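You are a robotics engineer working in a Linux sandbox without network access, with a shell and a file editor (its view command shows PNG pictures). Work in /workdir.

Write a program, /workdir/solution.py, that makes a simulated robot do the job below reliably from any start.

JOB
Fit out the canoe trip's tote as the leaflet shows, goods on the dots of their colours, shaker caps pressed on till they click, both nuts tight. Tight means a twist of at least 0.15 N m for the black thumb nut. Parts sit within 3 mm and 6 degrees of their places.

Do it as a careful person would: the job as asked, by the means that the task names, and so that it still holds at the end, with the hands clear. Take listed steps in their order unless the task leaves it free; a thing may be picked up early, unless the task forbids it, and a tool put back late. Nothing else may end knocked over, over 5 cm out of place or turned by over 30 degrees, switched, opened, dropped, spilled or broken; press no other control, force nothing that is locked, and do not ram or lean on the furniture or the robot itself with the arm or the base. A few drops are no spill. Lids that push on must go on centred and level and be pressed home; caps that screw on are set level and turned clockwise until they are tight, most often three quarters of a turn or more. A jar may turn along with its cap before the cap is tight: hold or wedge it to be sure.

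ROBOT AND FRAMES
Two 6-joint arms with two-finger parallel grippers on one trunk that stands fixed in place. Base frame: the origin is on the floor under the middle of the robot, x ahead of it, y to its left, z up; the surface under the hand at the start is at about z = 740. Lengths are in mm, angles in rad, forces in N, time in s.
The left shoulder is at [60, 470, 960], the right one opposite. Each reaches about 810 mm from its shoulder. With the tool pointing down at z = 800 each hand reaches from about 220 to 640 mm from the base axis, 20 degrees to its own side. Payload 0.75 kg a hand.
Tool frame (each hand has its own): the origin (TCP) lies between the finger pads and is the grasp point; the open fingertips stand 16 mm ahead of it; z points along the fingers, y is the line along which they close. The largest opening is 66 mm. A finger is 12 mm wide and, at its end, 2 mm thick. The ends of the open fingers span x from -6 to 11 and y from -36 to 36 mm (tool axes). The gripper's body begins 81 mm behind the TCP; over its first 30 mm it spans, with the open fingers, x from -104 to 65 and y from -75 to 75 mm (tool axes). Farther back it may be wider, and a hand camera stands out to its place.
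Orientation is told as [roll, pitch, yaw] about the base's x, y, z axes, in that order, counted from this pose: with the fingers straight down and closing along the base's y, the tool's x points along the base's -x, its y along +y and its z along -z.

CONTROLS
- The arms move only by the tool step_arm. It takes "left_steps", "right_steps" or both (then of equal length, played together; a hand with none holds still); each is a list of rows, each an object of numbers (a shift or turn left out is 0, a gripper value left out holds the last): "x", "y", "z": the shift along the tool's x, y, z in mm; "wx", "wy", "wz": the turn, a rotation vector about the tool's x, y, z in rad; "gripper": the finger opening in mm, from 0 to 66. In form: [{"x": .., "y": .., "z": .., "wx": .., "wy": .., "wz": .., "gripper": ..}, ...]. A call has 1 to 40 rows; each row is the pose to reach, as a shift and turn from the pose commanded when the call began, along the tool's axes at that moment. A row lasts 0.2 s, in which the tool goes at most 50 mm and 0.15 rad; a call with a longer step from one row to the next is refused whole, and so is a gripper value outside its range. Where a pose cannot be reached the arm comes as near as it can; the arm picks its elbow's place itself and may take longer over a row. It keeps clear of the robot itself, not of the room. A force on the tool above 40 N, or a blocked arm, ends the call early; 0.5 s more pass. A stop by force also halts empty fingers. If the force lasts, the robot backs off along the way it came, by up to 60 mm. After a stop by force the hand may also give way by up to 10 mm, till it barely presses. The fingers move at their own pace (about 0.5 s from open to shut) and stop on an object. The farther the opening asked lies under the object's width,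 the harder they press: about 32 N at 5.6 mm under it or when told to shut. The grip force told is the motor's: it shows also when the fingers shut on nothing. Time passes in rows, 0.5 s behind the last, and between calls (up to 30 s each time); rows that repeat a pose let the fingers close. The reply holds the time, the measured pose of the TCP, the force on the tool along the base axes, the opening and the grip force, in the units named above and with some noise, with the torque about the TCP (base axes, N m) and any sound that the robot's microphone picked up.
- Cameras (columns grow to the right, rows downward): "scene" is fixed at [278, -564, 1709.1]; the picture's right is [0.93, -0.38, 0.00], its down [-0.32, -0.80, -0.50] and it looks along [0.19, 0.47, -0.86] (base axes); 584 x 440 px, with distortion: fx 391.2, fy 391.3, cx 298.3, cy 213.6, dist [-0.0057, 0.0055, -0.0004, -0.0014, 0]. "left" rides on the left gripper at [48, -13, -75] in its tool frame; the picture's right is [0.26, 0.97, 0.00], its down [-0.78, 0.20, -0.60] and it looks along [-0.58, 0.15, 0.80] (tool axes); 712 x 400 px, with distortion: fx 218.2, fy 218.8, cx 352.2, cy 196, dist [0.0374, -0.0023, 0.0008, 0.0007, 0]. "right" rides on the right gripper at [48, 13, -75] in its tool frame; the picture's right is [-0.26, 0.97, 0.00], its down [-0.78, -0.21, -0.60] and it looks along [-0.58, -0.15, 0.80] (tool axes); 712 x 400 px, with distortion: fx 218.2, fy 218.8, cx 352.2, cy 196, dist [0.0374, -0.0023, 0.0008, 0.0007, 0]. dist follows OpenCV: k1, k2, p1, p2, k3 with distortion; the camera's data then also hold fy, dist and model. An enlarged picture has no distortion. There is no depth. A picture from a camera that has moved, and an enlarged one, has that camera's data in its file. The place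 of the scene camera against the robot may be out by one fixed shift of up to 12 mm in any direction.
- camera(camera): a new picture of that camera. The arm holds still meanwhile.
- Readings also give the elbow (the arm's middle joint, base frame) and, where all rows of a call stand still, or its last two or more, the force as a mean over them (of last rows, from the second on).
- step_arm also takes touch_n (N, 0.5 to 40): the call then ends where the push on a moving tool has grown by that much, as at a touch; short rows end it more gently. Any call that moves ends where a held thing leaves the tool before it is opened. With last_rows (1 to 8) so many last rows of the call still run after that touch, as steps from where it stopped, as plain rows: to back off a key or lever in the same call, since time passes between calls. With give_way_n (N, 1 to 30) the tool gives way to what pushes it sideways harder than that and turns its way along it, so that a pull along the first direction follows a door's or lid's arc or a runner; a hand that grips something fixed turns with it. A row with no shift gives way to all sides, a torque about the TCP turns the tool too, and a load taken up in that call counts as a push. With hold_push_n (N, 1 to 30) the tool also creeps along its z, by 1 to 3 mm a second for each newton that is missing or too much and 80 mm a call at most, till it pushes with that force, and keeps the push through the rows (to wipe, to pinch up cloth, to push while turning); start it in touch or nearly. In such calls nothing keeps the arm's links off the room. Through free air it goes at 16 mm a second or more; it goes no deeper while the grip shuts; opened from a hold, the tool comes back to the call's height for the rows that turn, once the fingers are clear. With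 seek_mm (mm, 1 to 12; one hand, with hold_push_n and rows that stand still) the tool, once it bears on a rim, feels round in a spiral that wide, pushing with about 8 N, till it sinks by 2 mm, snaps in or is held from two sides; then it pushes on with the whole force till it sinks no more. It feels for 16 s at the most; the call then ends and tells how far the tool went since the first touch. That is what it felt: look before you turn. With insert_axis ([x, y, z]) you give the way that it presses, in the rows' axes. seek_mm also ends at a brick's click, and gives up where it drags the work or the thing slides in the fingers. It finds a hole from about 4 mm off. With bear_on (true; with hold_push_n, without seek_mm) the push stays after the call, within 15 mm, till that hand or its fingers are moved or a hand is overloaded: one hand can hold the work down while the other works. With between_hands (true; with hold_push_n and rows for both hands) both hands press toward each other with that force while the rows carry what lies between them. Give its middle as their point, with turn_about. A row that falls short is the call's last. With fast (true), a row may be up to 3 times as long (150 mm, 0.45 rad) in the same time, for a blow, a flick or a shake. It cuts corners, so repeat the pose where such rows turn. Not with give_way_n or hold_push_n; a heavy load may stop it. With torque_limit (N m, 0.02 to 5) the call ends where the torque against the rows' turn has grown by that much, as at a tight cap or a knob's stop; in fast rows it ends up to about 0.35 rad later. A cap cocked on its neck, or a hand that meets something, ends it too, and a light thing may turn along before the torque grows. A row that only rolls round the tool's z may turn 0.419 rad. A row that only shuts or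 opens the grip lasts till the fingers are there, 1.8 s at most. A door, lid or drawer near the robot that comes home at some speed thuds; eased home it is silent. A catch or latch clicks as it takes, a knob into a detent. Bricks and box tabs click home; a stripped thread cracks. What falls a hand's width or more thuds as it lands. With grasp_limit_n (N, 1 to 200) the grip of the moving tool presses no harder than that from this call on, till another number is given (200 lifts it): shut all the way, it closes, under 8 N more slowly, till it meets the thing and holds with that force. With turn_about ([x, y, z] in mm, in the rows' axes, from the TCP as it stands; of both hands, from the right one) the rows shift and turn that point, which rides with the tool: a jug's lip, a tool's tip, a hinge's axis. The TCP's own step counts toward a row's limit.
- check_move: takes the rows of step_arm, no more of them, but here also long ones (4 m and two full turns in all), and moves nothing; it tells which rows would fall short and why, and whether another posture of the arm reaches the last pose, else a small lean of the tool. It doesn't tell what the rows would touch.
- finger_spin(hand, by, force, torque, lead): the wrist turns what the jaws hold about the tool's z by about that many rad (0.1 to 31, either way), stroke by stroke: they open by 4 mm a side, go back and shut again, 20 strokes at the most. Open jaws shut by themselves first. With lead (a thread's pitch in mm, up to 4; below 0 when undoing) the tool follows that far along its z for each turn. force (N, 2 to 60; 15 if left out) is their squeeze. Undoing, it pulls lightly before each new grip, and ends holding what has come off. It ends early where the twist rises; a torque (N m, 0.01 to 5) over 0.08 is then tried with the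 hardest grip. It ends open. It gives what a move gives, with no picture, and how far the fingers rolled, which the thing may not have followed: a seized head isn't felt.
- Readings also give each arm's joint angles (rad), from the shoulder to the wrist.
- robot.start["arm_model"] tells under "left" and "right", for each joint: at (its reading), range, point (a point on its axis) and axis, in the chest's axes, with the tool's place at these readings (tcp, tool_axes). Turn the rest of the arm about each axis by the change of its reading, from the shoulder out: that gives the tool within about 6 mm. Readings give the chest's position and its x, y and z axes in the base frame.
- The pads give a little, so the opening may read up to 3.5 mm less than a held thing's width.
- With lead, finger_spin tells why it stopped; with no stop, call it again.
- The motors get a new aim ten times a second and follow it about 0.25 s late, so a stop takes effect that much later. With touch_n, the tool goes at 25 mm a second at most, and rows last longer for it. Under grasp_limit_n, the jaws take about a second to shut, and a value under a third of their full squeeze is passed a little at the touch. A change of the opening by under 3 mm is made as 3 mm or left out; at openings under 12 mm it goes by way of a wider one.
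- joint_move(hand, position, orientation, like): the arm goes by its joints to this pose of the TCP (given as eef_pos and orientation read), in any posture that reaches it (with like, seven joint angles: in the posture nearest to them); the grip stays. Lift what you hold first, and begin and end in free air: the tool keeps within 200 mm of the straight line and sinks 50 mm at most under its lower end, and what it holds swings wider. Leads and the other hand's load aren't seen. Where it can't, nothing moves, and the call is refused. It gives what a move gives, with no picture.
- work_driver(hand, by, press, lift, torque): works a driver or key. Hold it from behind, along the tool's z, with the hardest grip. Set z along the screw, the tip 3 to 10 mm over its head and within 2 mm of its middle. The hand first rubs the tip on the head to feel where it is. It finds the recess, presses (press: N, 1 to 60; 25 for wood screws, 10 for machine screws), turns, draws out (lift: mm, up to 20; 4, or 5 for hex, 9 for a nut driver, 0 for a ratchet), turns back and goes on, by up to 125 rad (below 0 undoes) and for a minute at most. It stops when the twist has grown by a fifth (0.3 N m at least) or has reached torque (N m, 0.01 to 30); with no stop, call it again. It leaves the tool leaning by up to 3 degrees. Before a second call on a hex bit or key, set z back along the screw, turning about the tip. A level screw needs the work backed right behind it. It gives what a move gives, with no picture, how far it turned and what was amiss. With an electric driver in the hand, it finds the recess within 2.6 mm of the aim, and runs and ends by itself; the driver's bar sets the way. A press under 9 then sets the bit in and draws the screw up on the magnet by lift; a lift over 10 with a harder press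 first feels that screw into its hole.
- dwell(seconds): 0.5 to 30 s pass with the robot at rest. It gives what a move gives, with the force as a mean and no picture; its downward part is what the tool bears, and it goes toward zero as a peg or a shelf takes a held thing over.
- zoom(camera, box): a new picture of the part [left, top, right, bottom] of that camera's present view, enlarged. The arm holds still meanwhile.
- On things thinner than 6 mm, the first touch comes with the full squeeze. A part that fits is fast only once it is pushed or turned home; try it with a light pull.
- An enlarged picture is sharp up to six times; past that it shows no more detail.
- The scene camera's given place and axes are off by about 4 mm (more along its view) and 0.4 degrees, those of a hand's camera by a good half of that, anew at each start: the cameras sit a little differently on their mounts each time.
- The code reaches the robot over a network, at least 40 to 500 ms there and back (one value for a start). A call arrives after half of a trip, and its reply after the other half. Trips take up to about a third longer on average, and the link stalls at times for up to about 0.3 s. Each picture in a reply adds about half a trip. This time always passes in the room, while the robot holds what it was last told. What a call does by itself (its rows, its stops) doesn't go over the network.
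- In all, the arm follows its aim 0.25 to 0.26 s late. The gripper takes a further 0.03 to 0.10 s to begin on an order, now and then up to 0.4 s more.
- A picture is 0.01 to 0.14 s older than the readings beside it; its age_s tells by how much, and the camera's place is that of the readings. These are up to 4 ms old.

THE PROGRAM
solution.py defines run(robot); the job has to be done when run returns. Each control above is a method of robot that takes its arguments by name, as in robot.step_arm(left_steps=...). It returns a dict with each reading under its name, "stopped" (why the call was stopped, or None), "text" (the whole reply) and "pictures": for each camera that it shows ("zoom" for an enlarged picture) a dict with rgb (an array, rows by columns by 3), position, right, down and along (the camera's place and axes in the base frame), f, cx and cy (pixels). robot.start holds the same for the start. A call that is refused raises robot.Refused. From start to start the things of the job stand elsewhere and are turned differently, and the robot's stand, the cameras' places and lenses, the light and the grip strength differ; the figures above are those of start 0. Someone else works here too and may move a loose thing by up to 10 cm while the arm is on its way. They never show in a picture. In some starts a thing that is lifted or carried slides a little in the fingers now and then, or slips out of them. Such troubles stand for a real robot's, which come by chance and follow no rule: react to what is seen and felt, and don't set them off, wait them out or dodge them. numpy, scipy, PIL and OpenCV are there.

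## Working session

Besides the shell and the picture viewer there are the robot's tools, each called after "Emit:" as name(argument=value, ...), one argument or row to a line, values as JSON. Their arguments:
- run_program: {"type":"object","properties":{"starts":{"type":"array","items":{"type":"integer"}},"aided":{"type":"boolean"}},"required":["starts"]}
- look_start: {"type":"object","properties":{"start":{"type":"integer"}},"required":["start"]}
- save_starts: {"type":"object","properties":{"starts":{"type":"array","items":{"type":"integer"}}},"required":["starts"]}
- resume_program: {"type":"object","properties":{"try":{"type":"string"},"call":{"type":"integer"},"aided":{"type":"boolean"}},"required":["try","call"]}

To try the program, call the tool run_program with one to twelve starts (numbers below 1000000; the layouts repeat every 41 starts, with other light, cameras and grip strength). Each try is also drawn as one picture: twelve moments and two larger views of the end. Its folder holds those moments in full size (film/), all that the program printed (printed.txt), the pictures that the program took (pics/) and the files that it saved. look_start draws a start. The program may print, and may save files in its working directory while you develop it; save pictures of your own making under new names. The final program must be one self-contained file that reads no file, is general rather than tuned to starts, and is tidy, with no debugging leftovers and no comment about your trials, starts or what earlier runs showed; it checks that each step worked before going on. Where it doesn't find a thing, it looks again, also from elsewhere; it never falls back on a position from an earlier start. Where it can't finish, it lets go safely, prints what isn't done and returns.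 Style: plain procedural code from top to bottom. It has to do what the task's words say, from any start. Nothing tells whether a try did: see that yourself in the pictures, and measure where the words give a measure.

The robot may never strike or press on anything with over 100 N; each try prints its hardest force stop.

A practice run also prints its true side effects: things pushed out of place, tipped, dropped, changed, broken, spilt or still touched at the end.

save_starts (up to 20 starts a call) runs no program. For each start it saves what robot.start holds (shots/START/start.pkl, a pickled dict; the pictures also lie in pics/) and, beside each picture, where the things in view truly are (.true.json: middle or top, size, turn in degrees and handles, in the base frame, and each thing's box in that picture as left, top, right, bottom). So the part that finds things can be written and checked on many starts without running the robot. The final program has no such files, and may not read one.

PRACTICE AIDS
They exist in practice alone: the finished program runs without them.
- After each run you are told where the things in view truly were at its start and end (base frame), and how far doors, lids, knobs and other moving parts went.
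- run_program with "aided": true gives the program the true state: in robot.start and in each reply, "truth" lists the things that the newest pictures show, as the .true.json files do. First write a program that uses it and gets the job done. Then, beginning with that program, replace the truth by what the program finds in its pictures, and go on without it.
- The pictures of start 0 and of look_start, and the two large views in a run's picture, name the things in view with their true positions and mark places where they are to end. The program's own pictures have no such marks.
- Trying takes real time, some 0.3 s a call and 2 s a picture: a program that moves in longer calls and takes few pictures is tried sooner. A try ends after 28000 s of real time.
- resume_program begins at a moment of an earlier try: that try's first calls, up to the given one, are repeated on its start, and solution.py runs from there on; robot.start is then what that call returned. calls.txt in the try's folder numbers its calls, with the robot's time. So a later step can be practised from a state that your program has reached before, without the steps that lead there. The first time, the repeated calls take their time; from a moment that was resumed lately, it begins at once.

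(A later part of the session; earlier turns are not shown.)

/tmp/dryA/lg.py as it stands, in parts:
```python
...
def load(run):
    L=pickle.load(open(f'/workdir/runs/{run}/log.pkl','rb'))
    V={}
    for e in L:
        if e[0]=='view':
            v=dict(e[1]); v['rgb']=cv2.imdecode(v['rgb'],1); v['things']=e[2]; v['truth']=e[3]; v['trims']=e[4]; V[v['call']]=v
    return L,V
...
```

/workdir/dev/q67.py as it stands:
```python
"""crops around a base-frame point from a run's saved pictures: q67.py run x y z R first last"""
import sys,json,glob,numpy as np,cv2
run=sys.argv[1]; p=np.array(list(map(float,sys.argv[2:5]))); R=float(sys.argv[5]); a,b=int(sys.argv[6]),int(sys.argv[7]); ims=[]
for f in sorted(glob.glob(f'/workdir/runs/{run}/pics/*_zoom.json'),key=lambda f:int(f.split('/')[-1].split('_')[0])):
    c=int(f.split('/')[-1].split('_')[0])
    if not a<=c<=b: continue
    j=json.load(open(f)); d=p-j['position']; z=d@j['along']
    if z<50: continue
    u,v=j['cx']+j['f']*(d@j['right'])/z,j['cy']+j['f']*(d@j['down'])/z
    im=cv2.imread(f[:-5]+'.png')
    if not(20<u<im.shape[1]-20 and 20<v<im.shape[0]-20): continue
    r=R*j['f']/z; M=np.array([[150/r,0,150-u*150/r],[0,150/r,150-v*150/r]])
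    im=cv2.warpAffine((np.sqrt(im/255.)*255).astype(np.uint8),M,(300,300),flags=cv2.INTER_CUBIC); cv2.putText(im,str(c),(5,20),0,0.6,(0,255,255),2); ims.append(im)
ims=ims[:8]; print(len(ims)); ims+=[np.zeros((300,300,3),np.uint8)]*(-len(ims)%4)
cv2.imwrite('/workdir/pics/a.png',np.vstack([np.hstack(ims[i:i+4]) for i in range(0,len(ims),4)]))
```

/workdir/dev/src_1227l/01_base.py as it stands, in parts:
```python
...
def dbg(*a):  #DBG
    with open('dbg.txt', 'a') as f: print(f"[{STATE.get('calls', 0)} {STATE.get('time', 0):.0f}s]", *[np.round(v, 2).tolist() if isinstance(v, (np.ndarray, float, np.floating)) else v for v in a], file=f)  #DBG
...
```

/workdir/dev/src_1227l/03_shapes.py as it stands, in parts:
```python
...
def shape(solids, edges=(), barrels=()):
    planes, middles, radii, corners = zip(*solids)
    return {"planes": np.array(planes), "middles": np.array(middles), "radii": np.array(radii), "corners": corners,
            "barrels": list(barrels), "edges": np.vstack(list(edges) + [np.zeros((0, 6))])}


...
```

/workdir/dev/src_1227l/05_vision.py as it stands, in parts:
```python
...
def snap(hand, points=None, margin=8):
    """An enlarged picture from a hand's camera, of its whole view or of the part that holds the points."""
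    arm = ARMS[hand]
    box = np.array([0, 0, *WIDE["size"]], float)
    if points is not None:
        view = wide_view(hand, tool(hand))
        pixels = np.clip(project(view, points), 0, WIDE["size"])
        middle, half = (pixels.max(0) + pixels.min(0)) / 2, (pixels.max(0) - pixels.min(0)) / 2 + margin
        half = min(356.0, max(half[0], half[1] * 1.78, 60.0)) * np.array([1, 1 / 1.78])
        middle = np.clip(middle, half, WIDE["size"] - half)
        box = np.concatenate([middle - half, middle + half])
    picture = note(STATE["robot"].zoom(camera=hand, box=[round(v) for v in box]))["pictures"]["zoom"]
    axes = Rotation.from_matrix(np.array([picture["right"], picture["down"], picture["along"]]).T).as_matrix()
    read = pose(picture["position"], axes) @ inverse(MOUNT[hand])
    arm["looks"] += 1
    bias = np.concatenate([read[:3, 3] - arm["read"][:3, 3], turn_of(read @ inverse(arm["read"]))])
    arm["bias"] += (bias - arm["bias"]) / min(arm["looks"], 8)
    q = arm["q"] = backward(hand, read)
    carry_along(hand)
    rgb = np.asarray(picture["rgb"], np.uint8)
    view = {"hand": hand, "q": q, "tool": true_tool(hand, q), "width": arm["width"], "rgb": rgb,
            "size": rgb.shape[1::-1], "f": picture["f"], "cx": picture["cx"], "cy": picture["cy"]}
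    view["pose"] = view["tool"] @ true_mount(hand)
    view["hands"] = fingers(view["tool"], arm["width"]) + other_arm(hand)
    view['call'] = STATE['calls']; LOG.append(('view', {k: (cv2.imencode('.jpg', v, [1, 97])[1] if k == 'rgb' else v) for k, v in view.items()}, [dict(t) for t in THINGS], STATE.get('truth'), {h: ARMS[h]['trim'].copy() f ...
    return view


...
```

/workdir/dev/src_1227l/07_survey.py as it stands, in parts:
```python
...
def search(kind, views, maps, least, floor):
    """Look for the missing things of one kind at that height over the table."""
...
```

```bash
cd /workdir/dev; grep -n "^STUD\|^POST\|STUD_X =" src/03_shapes.py | head; awk '$2>1330 && $2<1850' /workdir/runs/075_start348/calls.txt | awk '{printf "%s:%s:%s ", $1,int($2),substr($4,1,2)}' | fold -w 220 | head -30; python3 q67.py 075_start348 437 -68 915 50 690 1000
```

```text
8:POST = 150.0
9:STUD = 176.0
10:STUD_X = 146.5
641:1330:st 642:1332:st 643:1333:st 644:1336:st 645:1338:st 646:1340:st 647:1341:st 648:1343:st 649:1345:st 650:1346:st 651:1346:zo 652:1352:st 653:1356:st 654:1357:st 655:1358:zo 656:1359:st 657:1361:st 658:1363:st 659:
1364:st 660:1372:st 661:1372:zo 662:1374:st 663:1376:st 664:1378:st 665:1380:st 666:1383:st 667:1385:st 668:1387:st 669:1389:st 670:1391:st 671:1392:st 672:1394:st 673:1396:st 674:1399:st 675:1401:st 676:1403:st 677:1405
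:st 678:1406:st 679:1408:st 680:1409:st 681:1409:zo 682:1410:zo 683:1410:zo 684:1416:st 685:1420:st 686:1420:zo 687:1421:zo 688:1427:st 689:1427:zo 690:1434:st 691:1437:st 692:1437:zo 693:1440:st 694:1440:zo 695:1442:st 
696:1442:zo 697:1449:st 698:1449:zo 699:1451:st 700:1452:st 701:1454:st 702:1456:st 703:1457:st 704:1463:st 705:1467:st 706:1467:zo 707:1467:zo 708:1481:st 709:1483:st 710:1486:st 711:1488:st 712:1490:st 713:1492:st 714:
1492:zo 715:1493:zo 716:1506:st 717:1507:zo 718:1507:zo 719:1519:st 720:1520:st 721:1526:st 722:1532:st 723:1533:st 724:1533:zo 725:1535:st 726:1536:st 727:1538:st 728:1541:st 729:1543:st 730:1545:st 731:1547:st 732:1549
:st 733:1551:st 734:1559:st 735:1559:zo 736:1563:st 737:1565:st 738:1566:st 739:1568:st 740:1569:st 741:1575:st 742:1580:st 743:1580:zo 744:1582:st 745:1583:st 746:1585:st 747:1587:st 748:1590:st 749:1592:st 750:1593:st 
751:1602:st 752:1602:zo 753:1604:st 754:1606:st 755:1608:st 756:1610:st 757:1612:st 758:1616:st 759:1620:st 760:1620:zo 761:1623:st 762:1626:st 763:1627:st 764:1629:st 765:1630:zo 766:1631:st 767:1633:st 768:1635:st 769:
1639:st 770:1643:st 771:1643:zo 772:1647:st 773:1650:st 774:1651:st 775:1653:st 776:1653:zo 777:1657:st 778:1659:st 779:1661:st 780:1663:st 781:1665:st 782:1668:st 783:1670:st 784:1672:st 785:1674:st 786:1678:st 787:1680
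:st 788:1680:zo 789:1682:st 790:1683:st 791:1685:st 792:1686:st 793:1688:st 794:1692:st 795:1693:st 796:1693:zo 797:1696:st 798:1696:zo 799:1699:st 800:1699:zo 801:1700:st 802:1700:zo 803:1703:st 804:1703:zo 805:1706:st 
806:1706:zo 807:1708:st 808:1708:zo 809:1710:st 810:1711:zo 811:1713:st 812:1713:zo 813:1715:st 814:1715:zo 815:1718:st 816:1719:st 817:1719:zo 818:1722:st 819:1722:zo 820:1725:st 821:1725:zo 822:1726:st 823:1726:zo 824:
1729:st 825:1729:zo 826:1732:st 827:1732:zo 828:1734:st 829:1734:zo 830:1736:st 831:1737:zo 832:1739:st 833:1739:zo 834:1741:st 835:1741:zo 836:1744:st 837:1771:st 838:1772:zo 839:1774:st 840:1774:zo 841:1777:st 842:1777
:zo 843:1779:st 844:1779:zo 845:1782:st 846:1782:zo 847:1785:st 848:1785:zo 849:1786:st 850:1787:zo 851:1789:st 852:1789:zo 853:1792:st 854:1792:zo 855:1793:st 856:1793:zo 857:1796:st 858:1797:st 859:1797:zo 860:1800:st 
861:1800:zo 862:1803:st 863:1803:zo 864:1805:st 865:1805:zo 866:1808:st 867:1808:zo 868:1811:st 869:1811:zo 870:1812:st 871:1812:zo 872:1815:st 873:1815:zo 874:1817:st 875:1818:zo 876:1819:st 877:1819:zo 878:1822:st 8
```

```bash
cd /workdir/dev; python3 q67.py 075_start348 437 -72 915 60 770 900; ls /workdir/runs/075_start348/pics | grep json | sed 's/_.*//' | sort -n | awk '$1>720 && $1<900' | tr '\n' ' '
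```

```text
8
740 741 742 745 746 748 752 754 756 758 766 767 774 775 777 778 785 796 804 814 822 827 833 838 850 859 861 863 865 867 869 871 873 875 877 880 882 884 886 888 890 892 894 896 898 
```

View /workdir/pics/a.png

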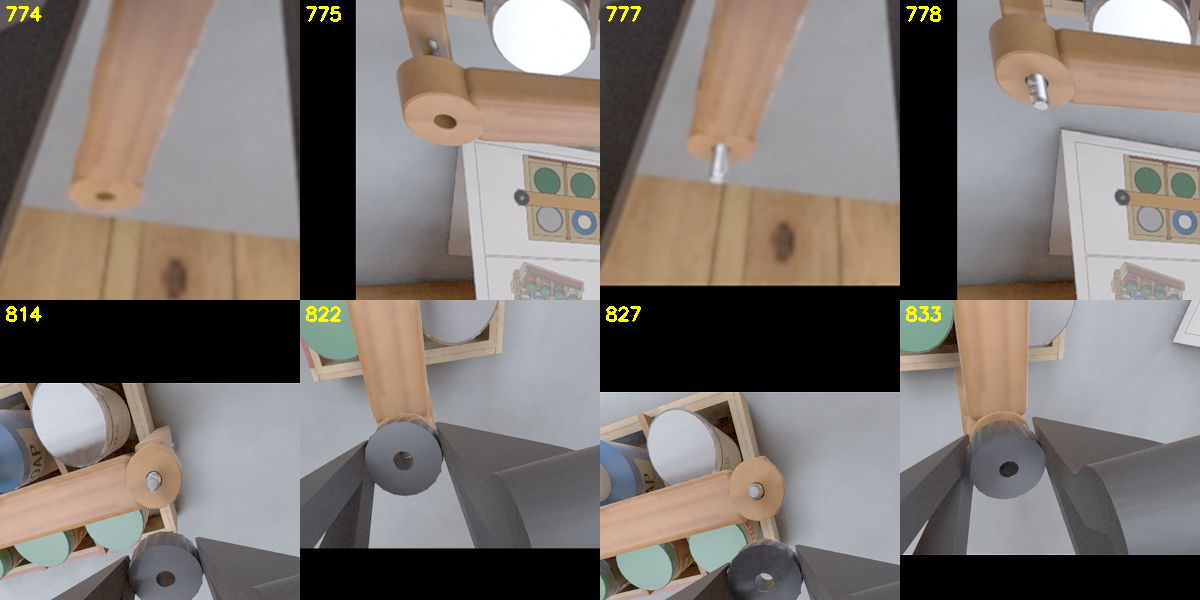

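```bash
cd /workdir/dev; python3 q67.py 075_start348 437 -72 915 60 834 1000; sed -n 752,795p /workdir/runs/075_start348/calls.txt | tr '\n' ';'
```

```text
8
752 1602.5 s zoom;753 1604.1 s step_arm;754 1606.1 s step_arm;755 1608.5 s step_arm;756 1610.8 s step_arm;757 1612.2 s step_arm;758 1616.2 s step_arm;759 1620.5 s step_arm;760 1620.6 s zoom;761 1623.3 s step_arm;762 1626.5 s step_arm;763 1627.8 s step_arm;764 1629.8 s step_arm;765 1630.0 s zoom;766 1631.5 s step_arm;767 1633.7 s step_arm;768 1635.2 s step_arm;769 1639.2 s step_arm;770 1643.2 s step_arm;771 1643.4 s zoom;772 1647.4 s step_arm;773 1650.7 s step_arm;774 1651.9 s step_arm;775 1653.7 s step_arm;776 1653.8 s zoom;777 1657.1 s step_arm;778 1659.1 s step_arm;779 1661.3 s step_arm;780 1663.6 s step_arm;781 1665.8 s step_arm;782 1668.1 s step_arm;783 1670.3 s step_arm;784 1672.5 s step_arm;785 1674.0 s step_arm;786 1678.0 s step_arm;787 1680.3 s step_arm;788 1680.5 s zoom;789 1682.1 s step_arm;790 1683.6 s step_arm;791 1685.0 s step_arm;792 1686.9 s step_arm;793 1688.5 s step_arm;794 1692.2 s step_arm;795 1693.4 s step_arm;
```

View /workdir/pics/a.png

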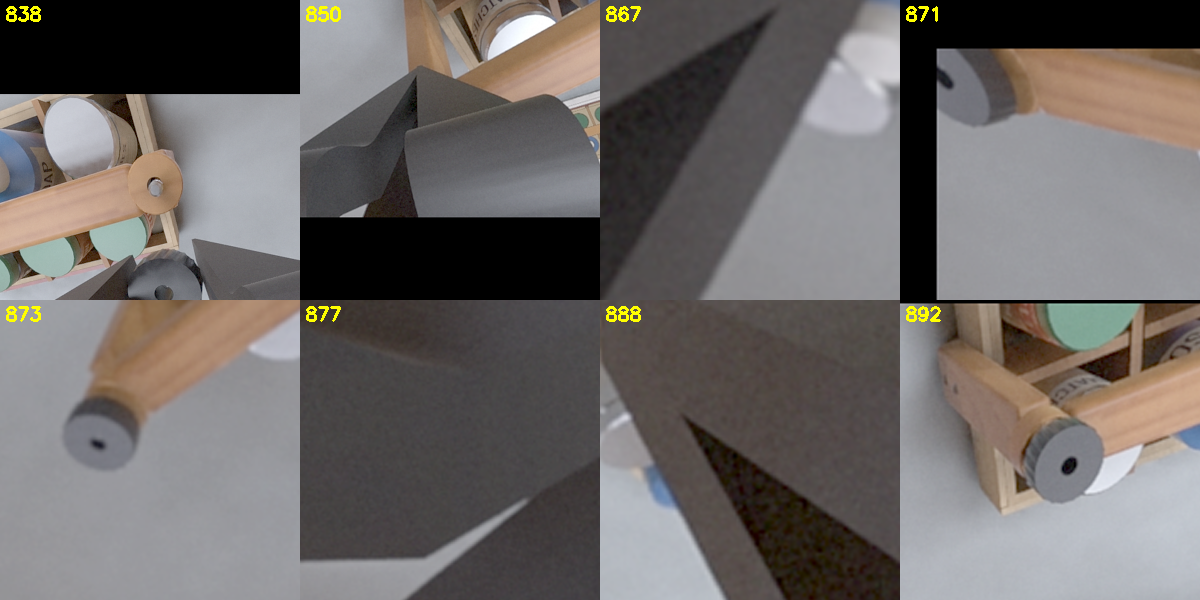

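```bash
cd /workdir/dev; sed -n 60,178p src/07_survey.py; grep -n "def has_room" -A14 src/*.py; grep -n "def refine" -A16 src/*.py | head -30; grep -h "started" /workdir/runs/07[13]_start*/dbg.txt | awk '{print $4,$5}' | sort -n | tr '\n' ';' | fold -w 200
```

```text
    for view in views:
        image, seen = plan_view(view, TABLE + z, corner, cells, CELL)
        slope = (cv2.Sobel(image, -1, 1, 0) + 1j * cv2.Sobel(image, -1, 0, 1)) / 8
        doubled = (slope ** 2).sum(2)
        seen = cv2.erode(seen.astype(np.uint8), np.ones((3, 3)))
        total, count = total + seen * doubled / (np.abs(doubled) + 3.0 ** 2), count + seen
    return (total / count).astype(np.complex64)


def pattern_of(thing):
    if thing["kind"] != "rack":
        return PATTERNS[thing["kind"]]
    seats = [(inverse(thing["pose"]) @ rider["pose"], PATTERNS[rider["kind"]][60]) for rider in riders_of(thing)]
    return {68: np.vstack([rows + (*seat[:2, 3], 0, 0, 0, 0) for seat, rows in seats])}


def matches(maps, views, pattern, yaws, count):
    """The best few level poses for a thing, by how well its pattern of edges lies on the maps."""
    best, turn = -1.0, 0.0
    for yaw in yaws:
        score = 0.0
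        for z, rows in pattern.items():
            if z not in maps:
                maps[z] = edge_map(views, z)
            points, along = rows[:, :3] @ rot_z(yaw).T / CELL, rows[:, 3:] @ rot_z(yaw).T
            half = np.abs(points[:, :2]).max(0).astype(int) + 2
            doubled = -(along[:, 0] + 1j * along[:, 1]) ** 2 / len(rows) / len(pattern)
            for part in (np.real, np.imag):
                kernel = np.zeros(2 * half[::-1] + 1, np.float32)
                np.add.at(kernel, tuple((np.rint(points[:, :2]).astype(int) + half).T[::-1]), part(doubled))
                score = score + cv2.filter2D(part(maps[z]).copy(), -1, kernel, borderType=cv2.BORDER_CONSTANT)
        best, turn = np.maximum(best, score), np.where(score > best, yaw, turn)
    peaks = np.argwhere(best == cv2.dilate(best, np.ones((15, 15))))
    peaks = peaks[np.argsort(-best[tuple(peaks.T)])[:count]]
    return [(best[j, i], flat(CORNER[0] + CELL * i, CORNER[1] + CELL * j, turn[j, i])) for j, i in peaks]


def colour_of(thing, views):
    """The colour of a round thing, as the logarithm of its ratio to the table's around it."""
    bands = {"nut": ((14.4,), 9), "cap": ((14,), 15), "flask": ((25, 45, 93), 24)}
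    heights, radius = bands.get(thing["kind"], ((15, 30, 42), 23.9))
    turns = np.arange(24) * math.pi / 12
    points = apply(thing["pose"], [(*((20 if z == 93 else radius) * heading(a))[:2], z)
                                   for z in heights for a in turns])
    around = apply(flat(*footing(thing)[:2, 3]), [r * heading(a) for r in (45, 70, 95) for a in turns])
    solids, ratios = solids_of(all_but(THINGS, thing) + [thing], -0.5), []
    for view in views:
        colours = []
        for places in (points, around):
            pixels = project(view, places)
            keep = in_frame(view, pixels) & ~hidden(places, view["pose"][:3, 3], solids) & ~covered(view, places)
            colours.append(2 * np.log(sampled(toned(view), pixels[keep][None])[0] + 8) if keep.sum() > 5 else None)
        if colours[0] is not None and colours[1] is not None:
            ratios.extend(colours[0] - np.median(colours[1], axis=0))
    return np.median(ratios, axis=0) if ratios else np.full(3, 9.0)


def colour_miss(name, colour):
    miss = colour - COLOURS.get(name, colour)
    return np.linalg.norm(miss - 0.65 * miss.mean())


def has_room(thing, T):
    """Whether the thing at T would rest on the table or on something known, and be clear of all else."""
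    for table in named("table"):
        x, y, _ = apply(inverse(table["pose"]) @ T, (0, 0, 0))
        if x < (300 if thing["kind"] == "leaflet" else -3) or abs(y) > 653:
            return False
    solids = solids_of(all_but(THINGS, thing, *named("table"), *riders_of(thing)))
    return (gap(apply(T, 0.8 * skin_of(thing) + UP), solids) > 0
            and (T[2, 3] < TABLE + 1 or gap(apply(T, [-2 * UP]), solids) < 0))


def best_views(thing, views, count=3):
    group = [thing] + riders_of(thing)
    return sorted(views, key=lambda view: -sum(len(outline(view, part, THINGS)[0]) for part in group))[:count]


def refine(thing, views):
    """Fit a thing on the table to the pictures that show most of it; returns how well it fits."""
    shift, turn = (4, 3.0) if lies(thing) else (2, 0.0 if thing["kind"] in ROUND else 0.7)
    entry = loose(thing, (shift, shift, 0.0 if thing["kind"] == "table" else 0.3), (0, 0, turn), footing(thing))
    return overall(fit(best_views(thing, views), [thing] + riders_of(thing), [entry], reach=8))


def adopt(wanted, scores, poses, least, base):
    """Share out the places among the missing things by their scores; returns the things that got one."""
    scores, found = np.reshape(scores, (-1, len(wanted))), []
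    for row, column in zip(*linear_sum_assignment(scores, maximize=True)):
        if scores[row, column] > least:
            found.append(wanted[column])
            put(wanted[column], poses[row][column])
            wanted[column]["on"] = base
    THINGS.extend(found)
    MISSING[:] = all_but(MISSING, *found)
    return found


def search(kind, views, maps, least, floor):
    """Look for the missing things of one kind at that height over the table."""
    wanted, scores, poses = [thing for thing in MISSING if thing["kind"] == kind], [], []
    most, step = YAWS[kind]
    yaws = yaw_of(wanted[0]["pose"]) + np.radians(np.arange(-most, most + step / 2, step))
    pattern = {z + floor: rows for z, rows in pattern_of(wanted[0]).items()}
    for score, T in matches(maps, views, pattern, yaws, len(wanted) + 24):
        T = shifted(T, floor * UP)
        if score <= least or len(poses) >= len(wanted) + 2 or kind != "table" and not has_room(wanted[0], T):
            continue
        trial, misses = {"kind": kind, "pose": T}, [0.0] * len(wanted)
        if kind in ROUND and refine(trial, views) < 0.3:
            continue
        if kind in ROUND and not floor:
            colour = colour_of(trial, views)
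            misses = [colour_miss(thing["name"], colour) for thing in wanted]
        scores.append([score - 0.6 * max(0.0, miss - 0.15) for miss in misses])
        poses.append([T] * len(wanted))
    dbg('    search', kind, floor, np.array([max(row) for row in scores]))  #DBG
    for thing in adopt(wanted, scores, poses, least, named("tote")[0] if floor else None):
        refine(thing, views)
src/07_survey.py:122:def has_room(thing, T):
src/07_survey.py-123-    """Whether the thing at T would rest on the table or on something known, and be clear of all else."""
src/07_survey.py-124-    for table in named("table"):
src/07_survey.py-125-        x, y, _ = apply(inverse(table["pose"]) @ T, (0, 0, 0))
src/07_survey.py-126-        if x < (300 if thing["kind"] == "leaflet" else -3) or abs(y) > 653:
src/07_survey.py-127-            return False
src/07_survey.py-128-    solids = solids_of(all_but(THINGS, thing, *named("table"), *riders_of(thing)))
src/07_survey.py-129-    return (gap(apply(T, 0.8 * skin_of(thing) + UP), solids) > 0
src/07_survey.py-130-            and (T[2, 3] < TABLE + 1 or gap(apply(T, [-2 * UP]), solids) < 0))
src/07_survey.py-131-
src/07_survey.py-132-
src/07_survey.py-133-def best_views(thing, views, count=3):
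src/07_survey.py-134-    group = [thing] + riders_of(thing)
src/07_survey.py-135-    return sorted(views, key=lambda view: -sum(len(outline(view, part, THINGS)[0]) for part in group))[:count]
src/07_survey.py-136-
src/07_survey.py:138:def refine(thing, views):
src/07_survey.py-139-    """Fit a thing on the table to the pictures that show most of it; returns how well it fits."""
src/07_survey.py-140-    shift, turn = (4, 3.0) if lies(thing) else (2, 0.0 if thing["kind"] in ROUND else 0.7)
src/07_survey.py-141-    entry = loose(thing, (shift, shift, 0.0 if thing["kind"] == "table" else 0.3), (0, 0, turn), footing(thing))
src/07_survey.py-142-    return overall(fit(best_views(thing, views), [thing] + riders_of(thing), [entry], reach=8))
src/07_survey.py-143-
src/07_survey.py-144-
src/07_survey.py-145-def adopt(wanted, scores, poses, least, base):
src/07_survey.py-146-    """Share out the places among the missing things by their scores; returns the things that got one."""
src/07_survey.py-147-    scores, found = np.reshape(scores, (-1, len(wanted))), []
src/07_survey.py-148-    for row, column in zip(*linear_sum_assignment(scores, maximize=True)):
src/07_survey.py-149-        if scores[row, column] > least:
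src/07_survey.py-150-            found.append(wanted[column])
src/07_survey.py-151-            put(wanted[column], poses[row][column])
src/07_survey.py-152-            wanted[column]["on"] = base
src/07_survey.py-153-    THINGS.extend(found)
src/07_survey.py-154-    MISSING[:] = all_but(MISSING, *found)
0.28 6.02;0.32 5.77;0.33 5.68;0.43 5.4;0.49 5.39;0.53 5.66;0.54 5.34;0.58 4.68;0.58 4.9;0.6 4.95;0.6 5.26;0.62 5.57;0.65 5.36;0.66 4.82;0.67 5.66;0.68 5.37;0.71 4.83;0.71 5.14;0.73 5.36;0.74 5.86;0.76
 5.33;0.77 5.06;0.77 5.39;0.77 5.61;0.77 5.82;0.81 5.02;0.81 5.04;0.82 5.16;0.82 5.25;0.84 4.53;0.86 6.05;0.92 5.99;0.94 5.41;0.99 6.02;1.0 5.62;1.14 4.65;1.17 5.31;1.18 4.44;1.21 4.81;1.25 4.86;1.37 
4.73;1.52 4.28;8.99 9.58;
```

```bash
cd /workdir/runs/075_start348/pics; python3 - <<'EOF'
import cv2,numpy as np
ims=[]
for n in (814,822,827,833,838,850):
    im=cv2.imread(f'{n}_zoom.png'); s=min(520/im.shape[1],380/im.shape[0]); im=cv2.resize(im,None,fx=s,fy=s,interpolation=cv2.INTER_AREA)
    im=(np.sqrt(im/255.)*255).astype(np.uint8); c=np.zeros((380,520,3),np.uint8); c[:im.shape[0],:im.shape[1]]=im[:380,:520]; cv2.putText(c,str(n),(5,20),0,0.6,(0,255,255),2); ims.append(c)
cv2.imwrite('/workdir/pics/a.png',np.vstack([np.hstack(ims[:3]),np.hstack(ims[3:])]))
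import json
for n in (804,814,822,827,833,838,850):
    j=json.load(open(f'{n}_zoom.json')); print(n,j['position'],j['along'],j['down'])
EOF
```

```text
804 [252.9, -18.2, 850.5] [0.3622, 0.4713, -0.8041] [0.4781, 0.6466, 0.5944]
814 [445.0, -87.5, 1030.9] [-0.5717, 0.1892, -0.7984] [-0.7737, 0.1996, 0.6013]
822 [428.5, -23.5, 1007.3] [-0.0809, -0.568, -0.819] [-0.1348, -0.8079, 0.5737]
827 [423.8, -86.6, 1031.0] [-0.4393, 0.1835, -0.8794] [-0.8599, 0.1973, 0.4708]
833 [405.6, -24.6, 995.6] [0.1453, -0.5797, -0.8018] [-0.156, -0.8136, 0.5599]
838 [433.0, -85.6, 1025.1] [-0.5031, 0.1833, -0.8446] [-0.8214, 0.2026, 0.5333]
850 [358.3, -44.0, 978.4] [0.6623, -0.285, -0.6929] [0.561, -0.4243, 0.7108]
```

View /workdir/pics/a.png

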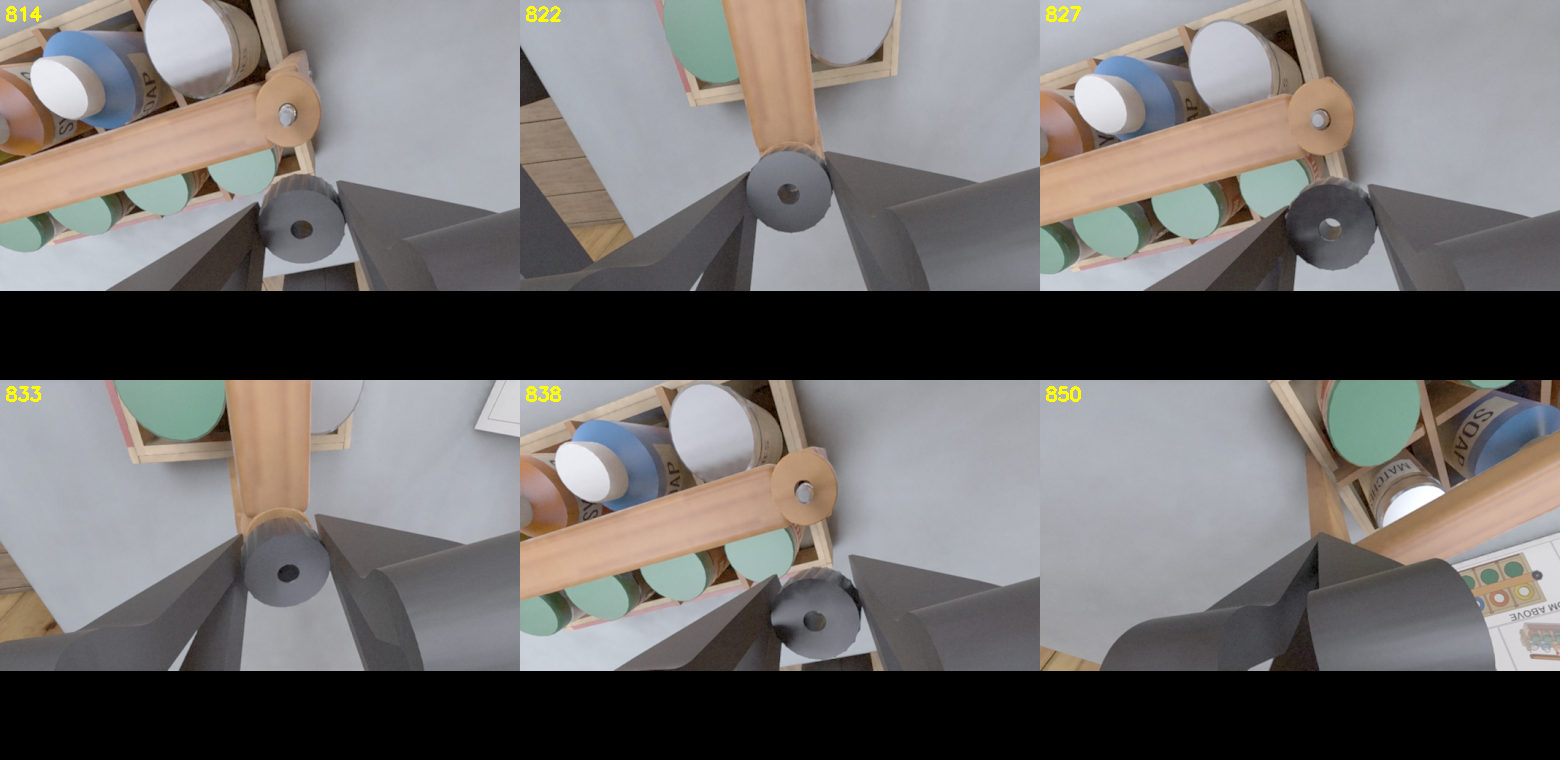

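```bash
cd /workdir/runs; for d in 05[0-9]_start* 06[0-9]_start* 07[0-4]_start*; do [ -f $d/dbg.txt ] && grep -H "  started" $d/dbg.txt | awk '$4>=1.8 || $5>=7.5 {print}'; done | cut -c1-100; grep -h "  started" 05[0-9]_start*/dbg.txt 06[0-9]_start*/dbg.txt 07[0-4]_start*/dbg.txt | wc -l; grep -n "def roll" -A22 /workdir/dev/src/*.py | cut -d- -f3- | head -40
```

```text
053_start23/dbg.txt:[788 1460s]   started 10.75 6.32
057_start174/dbg.txt:[1207 2643s]   started 4.17 7.18
071_start315/dbg.txt:[774 1536s]   started 8.99 9.58
199
/workdir/dev/src/02_motion.py:160:def roll(hand, by, step, **options):
    """Turn the wrist alone, clockwise as the hand sees it; returns whether it went all the way."""
    aim = ARMS[hand]["aim"]
    goal = aim + (0, 0, 0, 0, 0, -SIDE[hand] * by)
    return play_rows(hand, [*np.linspace(aim, goal, 2 + int(abs(by) / step))[1:], goal, goal], pressing=True, **options)


def settle(hand, T, marks, within, way=UP):
    """Bring the tool down to T so that the marks (tool frame) are right to within that much sideways.

    A joint stops most evenly when it has been running, so every try comes from above with a slight turn that
    keeps all joints moving. What is left of the miss is averaged over the tries and taken out.
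    """
    arm, goal, middle = ARMS[hand], posture(hand, T), apply(T, np.mean(marks, axis=0))
    starts = [joints_for(hand, pose(middle + 13 * way, rot_about(0.035 * turn - 0.0175)) @ pose(-middle) @ T, -0.15)
              for turn in SPREAD[:180].reshape(-1, 3)]
    run = max((goal - q for q in starts if q is not None),
              key=lambda run: np.abs(run / (5, 9, 9, 13, 13, 3)).min(), default=0 * goal)
    for attempt in range(14):
        rows = paced(hand, [arm["aim"], goal - run], 15.0)
        rows += [goal - run * t for t in (1.0, 0.72, 0.46, 0.24, 0.08, 0.0)]
        if not play_rows(hand, rows, pressing=True):
            raise Trouble(f"the {hand} hand met something")
```

```bash
cd /workdir/runs; for p in "053_start23 788" "057_start174 1207" "071_start315 774"; do set -- $p; echo == $1; awk -F'[][ ]' -v c=$2 '$2>=c-22 && $2<=c+22' $1/dbg.txt | grep -v KEEP | cut -c1-175; done
```

```text
== 053_start23
[767 1417s] plan nut right 0.33 0.0 False [357.22, -113.97, 907.2]
[770 1425s]     fit tote 0.47 1006 moved [0.96, 0.13, 1.29, -0.17, -0.48, -0.3]
[770 1425s]     rider nut 0.67 [-0.31, 1.07, -0.49]
[775 1433s]     settle right 3 0.46 [1.25]
[776 1435s]   gripped nut 26.0 [0.41, 0.17, 1.07, -0.04, 0.28, -0.04]
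[779 1442s]     held nut [0.75, 146.0] 0.73 slid [-0.92, 0.14, 0.07, 0.05, -1.03, -0.0] base [0.65, 1.19, -0.68, 0.39, 0.33, 0.37]
[784 1451s]     settle right 4 0.13 [1.19]
[785 1453s]     lower 2.5 [-1.7, -0.96, 10.92, -0.38, 0.73, -0.09] [-0.1, -2.1, 13.6]
[788 1460s]     held nut [0.79, 131.0] 0.76 slid [0.14, -0.18, -0.5, -0.02, 0.62, 0.0] base [-5.21, -2.08, 0.24, -0.02, 0.27, -0.84]
[788 1460s]   started 10.75 6.32
[793 1468s]     held nut [0.75, 153.0] 0.68 slid [0.43, 0.08, -1.03, 0.02, 0.49, -0.0] base [-0.33, 0.47, -0.45, 0.18, 0.37, -0.04]
[797 1476s]     settle right 3 0.55 [-0.35]
[798 1477s]     lower 2.5 [0.8, 0.09, 7.14, 0.12, 0.17, 0.02] [-0.1, -2.7, 10.8]
[801 1485s]     held nut [0.77, 140.0] 0.76 slid [-0.13, 0.03, 0.5, 0.09, -0.52, 0.0] base [0.82, -0.57, 0.27, 0.03, 0.08, 0.03]
[801 1485s]   started 1.05 4.68
[803 1488s] plan nut left 0.32 0.0 False [354.95, 177.04, 906.42]
[807 1497s]     fit nut 0.62 191 moved [0.92, -0.37, 0.64, -0.02, -0.08, -0.0]
== 057_start174
[1186 2592s] plan nut right 0.33 0.0 False [323.89, -74.65, 906.14]
[1189 2601s]     fit tote 0.66 1189 moved [0.2, -0.3, 0.01, 0.14, -0.16, -0.05]
[1189 2601s]     rider nut 0.48 [-0.79, 0.35, -0.77]
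[1195 2614s]     settle right 4 0.25 [0.52]
[1196 2616s]   gripped nut 26.2 [0.63, 0.14, 1.06, 0.16, 0.49, -0.06]
[1199 2624s]     held nut [0.76, 149.0] 0.73 slid [-1.3, 0.03, 1.84, 0.11, -0.43, 0.0] base [0.23, -0.03, -0.3, 0.11, 0.24, 0.14]
[1203 2633s]     settle right 3 0.3 [-0.2]
[1204 2635s]     lower 2.5 [-0.82, -0.48, 7.69, -0.1, 0.28, 0.01] [-0.1, 0.8, 11.8]
[1207 2643s]     held nut [0.68, 137.0] 0.74 slid [0.01, -0.06, 0.05, 0.03, -0.67, 0.0] base [0.05, -0.25, -0.22, 0.03, 0.2, -0.05]
[1207 2643s]   started 4.17 7.18
[1212 2653s]     held nut [0.74, 151.0] 0.71 slid [0.08, 0.03, -0.29, 0.07, -0.05, 0.0] base [0.91, 0.23, -0.64, 0.23, -0.34, 0.01]
[1217 2664s]     settle right 4 0.27 [-0.48]
[1218 2666s]     lower 2.5 [0.13, -0.24, 3.22, 0.06, -0.04, -0.01] [0.4, 0.6, 1.3]
[1221 2674s]     held nut [0.68, 131.0] 0.81 slid [-0.06, -0.04, 0.38, 0.03, -0.16, 0.0] base [-0.6, -0.21, -0.24, 0.16, -0.07, -0.06]
[1221 2674s]   started 1.21 1.89
[1223 2678s] plan nut left 0.32 0.0 False [320.59, 217.76, 906.55]
[1227 2687s]     fit nut 0.65 191 moved [0.47, -0.35, -0.14, 0.02, -0.03, 0.0]
== 071_start315
[754 1492s]     fit tote 0.57 1121 moved [1.47, -0.34, 0.9, -0.07, -0.56, -0.11]
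[754 1492s]     rider nut 0.77 [-0.04, 0.12, -0.22]
[761 1506s]     settle right 5 0.58 [1.24]
[762 1508s]   gripped nut 26.0 [-0.18, -0.31, 1.16, 0.14, 0.04, 0.22]
[765 1515s]     held nut [0.93, 143.0] 0.73 slid [-0.25, 0.21, 0.27, 0.13, -1.48, 0.0] base [0.34, 1.87, -0.54, 0.14, 0.17, 0.23]
[770 1526s]     settle right 4 0.07 [0.73]
[771 1527s]     lower 2.5 [-0.83, -0.57, 11.1, -0.21, 0.56, 0.01] [0.1, -1.0, 13.5]
[774 1536s]     held nut [0.85, 134.0] 0.84 slid [-0.11, -0.02, 0.34, 0.04, -0.1, 0.0] base [-3.88, -1.12, 0.51, -0.02, -0.11, -0.83]
[774 1536s]   started 8.99 9.58
[779 1545s]     held nut [0.9, 142.0] 0.75 slid [0.23, 0.02, -0.6, 0.09, 0.56, 0.0] base [-0.67, -0.06, -0.3, 0.02, 0.34, -0.01]
[790 1569s]     settle right 10 0.18 [0.27]
[791 1571s]     lower 2.5 [1.69, 0.43, 6.72, 0.17, 0.18, 0.02] [-1.5, -2.8, 12.4]
[794 1579s]     held nut [0.84, 134.0] 0.75 slid [-0.14, -0.01, 0.08, 0.11, 0.46, 0.0] base [-0.71, -0.01, 0.31, -0.1, -0.03, -0.28]
[794 1579s]   started 1.14 4.65
[796 1582s] plan nut left 0.32 0.0 False [286.67, 212.61, 905.78]
```

```bash
cd /workdir/runs; python3 - <<'EOF'
import glob,re,numpy as np
rows=[]
for f in sorted(glob.glob('0[4-7]*_start*/dbg.txt')):
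    L=open(f).read().split('\n')
    for i,l in enumerate(L):
        if '  started' in l:
            try:
                a,h=map(float,l.split('started')[1].split())
                lo=[x for x in L[i-4:i] if 'lower 2.5' in x][-1]
                v=eval(re.findall(r'\[[-0-9., ]+\]',lo)[0])
                he=[x for x in L[i-7:i-2] if 'held nut' in x][-1]
                s=eval(re.search(r'slid (\[[^\]]*\])',he).group(1))
                rows.append((v[2],a,h,s[0],s[2],s[4],f))
            except Exception as e: pass
A=np.array([r[:6] for r in rows]); print(len(A))
print('lower heights',np.percentile(A[:,0],[0,5,50,90,95,98,100]).round(1))
for r in sorted(rows,key=lambda r:-r[0])[:14]: print(r)
print('slid x',np.percentile(A[:,3],[0,2,10,50,90,98,100]).round(1))
print('slid z',np.percentile(A[:,4],[0,2,10,50,90,98,100]).round(1))
print('tilt',np.percentile(A[:,5],[0,2,10,50,90,98,100]).round(1))
for r in sorted(rows,key=lambda r:-abs(r[5])-abs(r[3]))[:8]: print(r)
EOF
```

```text
232
lower heights [ 2.1  5.6  6.5  7.2  7.7  9.1 11.1]
(11.1, 8.99, 9.58, -0.25, 0.27, -1.48, '071_start315/dbg.txt')
(10.92, 10.75, 6.32, -0.92, 0.07, -1.03, '053_start23/dbg.txt')
(10.72, 10.81, 7.58, 0.53, 0.25, -0.41, '043_start4/dbg.txt')
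(9.22, 1.47, 4.89, 0.03, 0.01, -1.51, '047_start42/dbg.txt')
(9.18, 1.44, 5.33, -0.3, 0.24, -0.73, '043_start19/dbg.txt')
(9.01, 1.09, 5.08, -0.14, 0.16, -0.86, '057_start173/dbg.txt')
(8.76, 0.73, 5.36, 0.48, 0.46, -0.47, '071_start319/dbg.txt')
(8.75, 0.92, 5.53, -1.38, 0.56, -1.34, '068_start308/dbg.txt')
(8.5, 0.85, 5.34, 0.83, 0.51, -0.4, '068_start307/dbg.txt')
(8.31, 0.76, 5.33, -0.34, 0.5, -0.8, '071_start321/dbg.txt')
(8.18, 0.72, 5.9, -0.89, 0.23, -0.55, '060_start213/dbg.txt')
(7.69, 4.17, 7.18, -1.3, 1.84, -0.43, '057_start174/dbg.txt')
(7.68, 1.0, 5.01, 0.17, -0.21, -0.89, '061_start220/dbg.txt')
(7.61, 0.72, 4.9, -0.03, -0.19, -1.06, '053_start29/dbg.txt')
slid x [-3.3 -1.3 -0.6 -0.   0.8  1.4  1.7]
slid z [-1.  -0.5 -0.2  0.2  0.6  0.9  2.6]
tilt [-2.1 -1.5 -1.1 -0.6 -0.2  0.2  1. ]
(7.16, 0.07, 4.41, -2.06, -0.04, -1.95, '064_start115/dbg.txt')
(6.94, 0.9, 4.76, -3.27, -0.27, -0.58, '061_start227/dbg.txt')
(7.37, 0.86, 5.46, -3.1, -0.61, -0.2, '068_start308/dbg.txt')
(8.75, 0.92, 5.53, -1.38, 0.56, -1.34, '068_start308/dbg.txt')
(7.01, 1.41, 5.09, -0.37, 0.95, -2.06, '061_start217/dbg.txt')
(5.77, 1.52, 4.28, 1.58, 0.01, -0.84, '071_start322/dbg.txt')
(7.16, 1.37, 4.73, -0.84, 0.86, -1.58, '073_start340/dbg.txt')
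(6.41, 0.58, 4.9, 1.66, -0.24, -0.74, '073_start339/dbg.txt')
```

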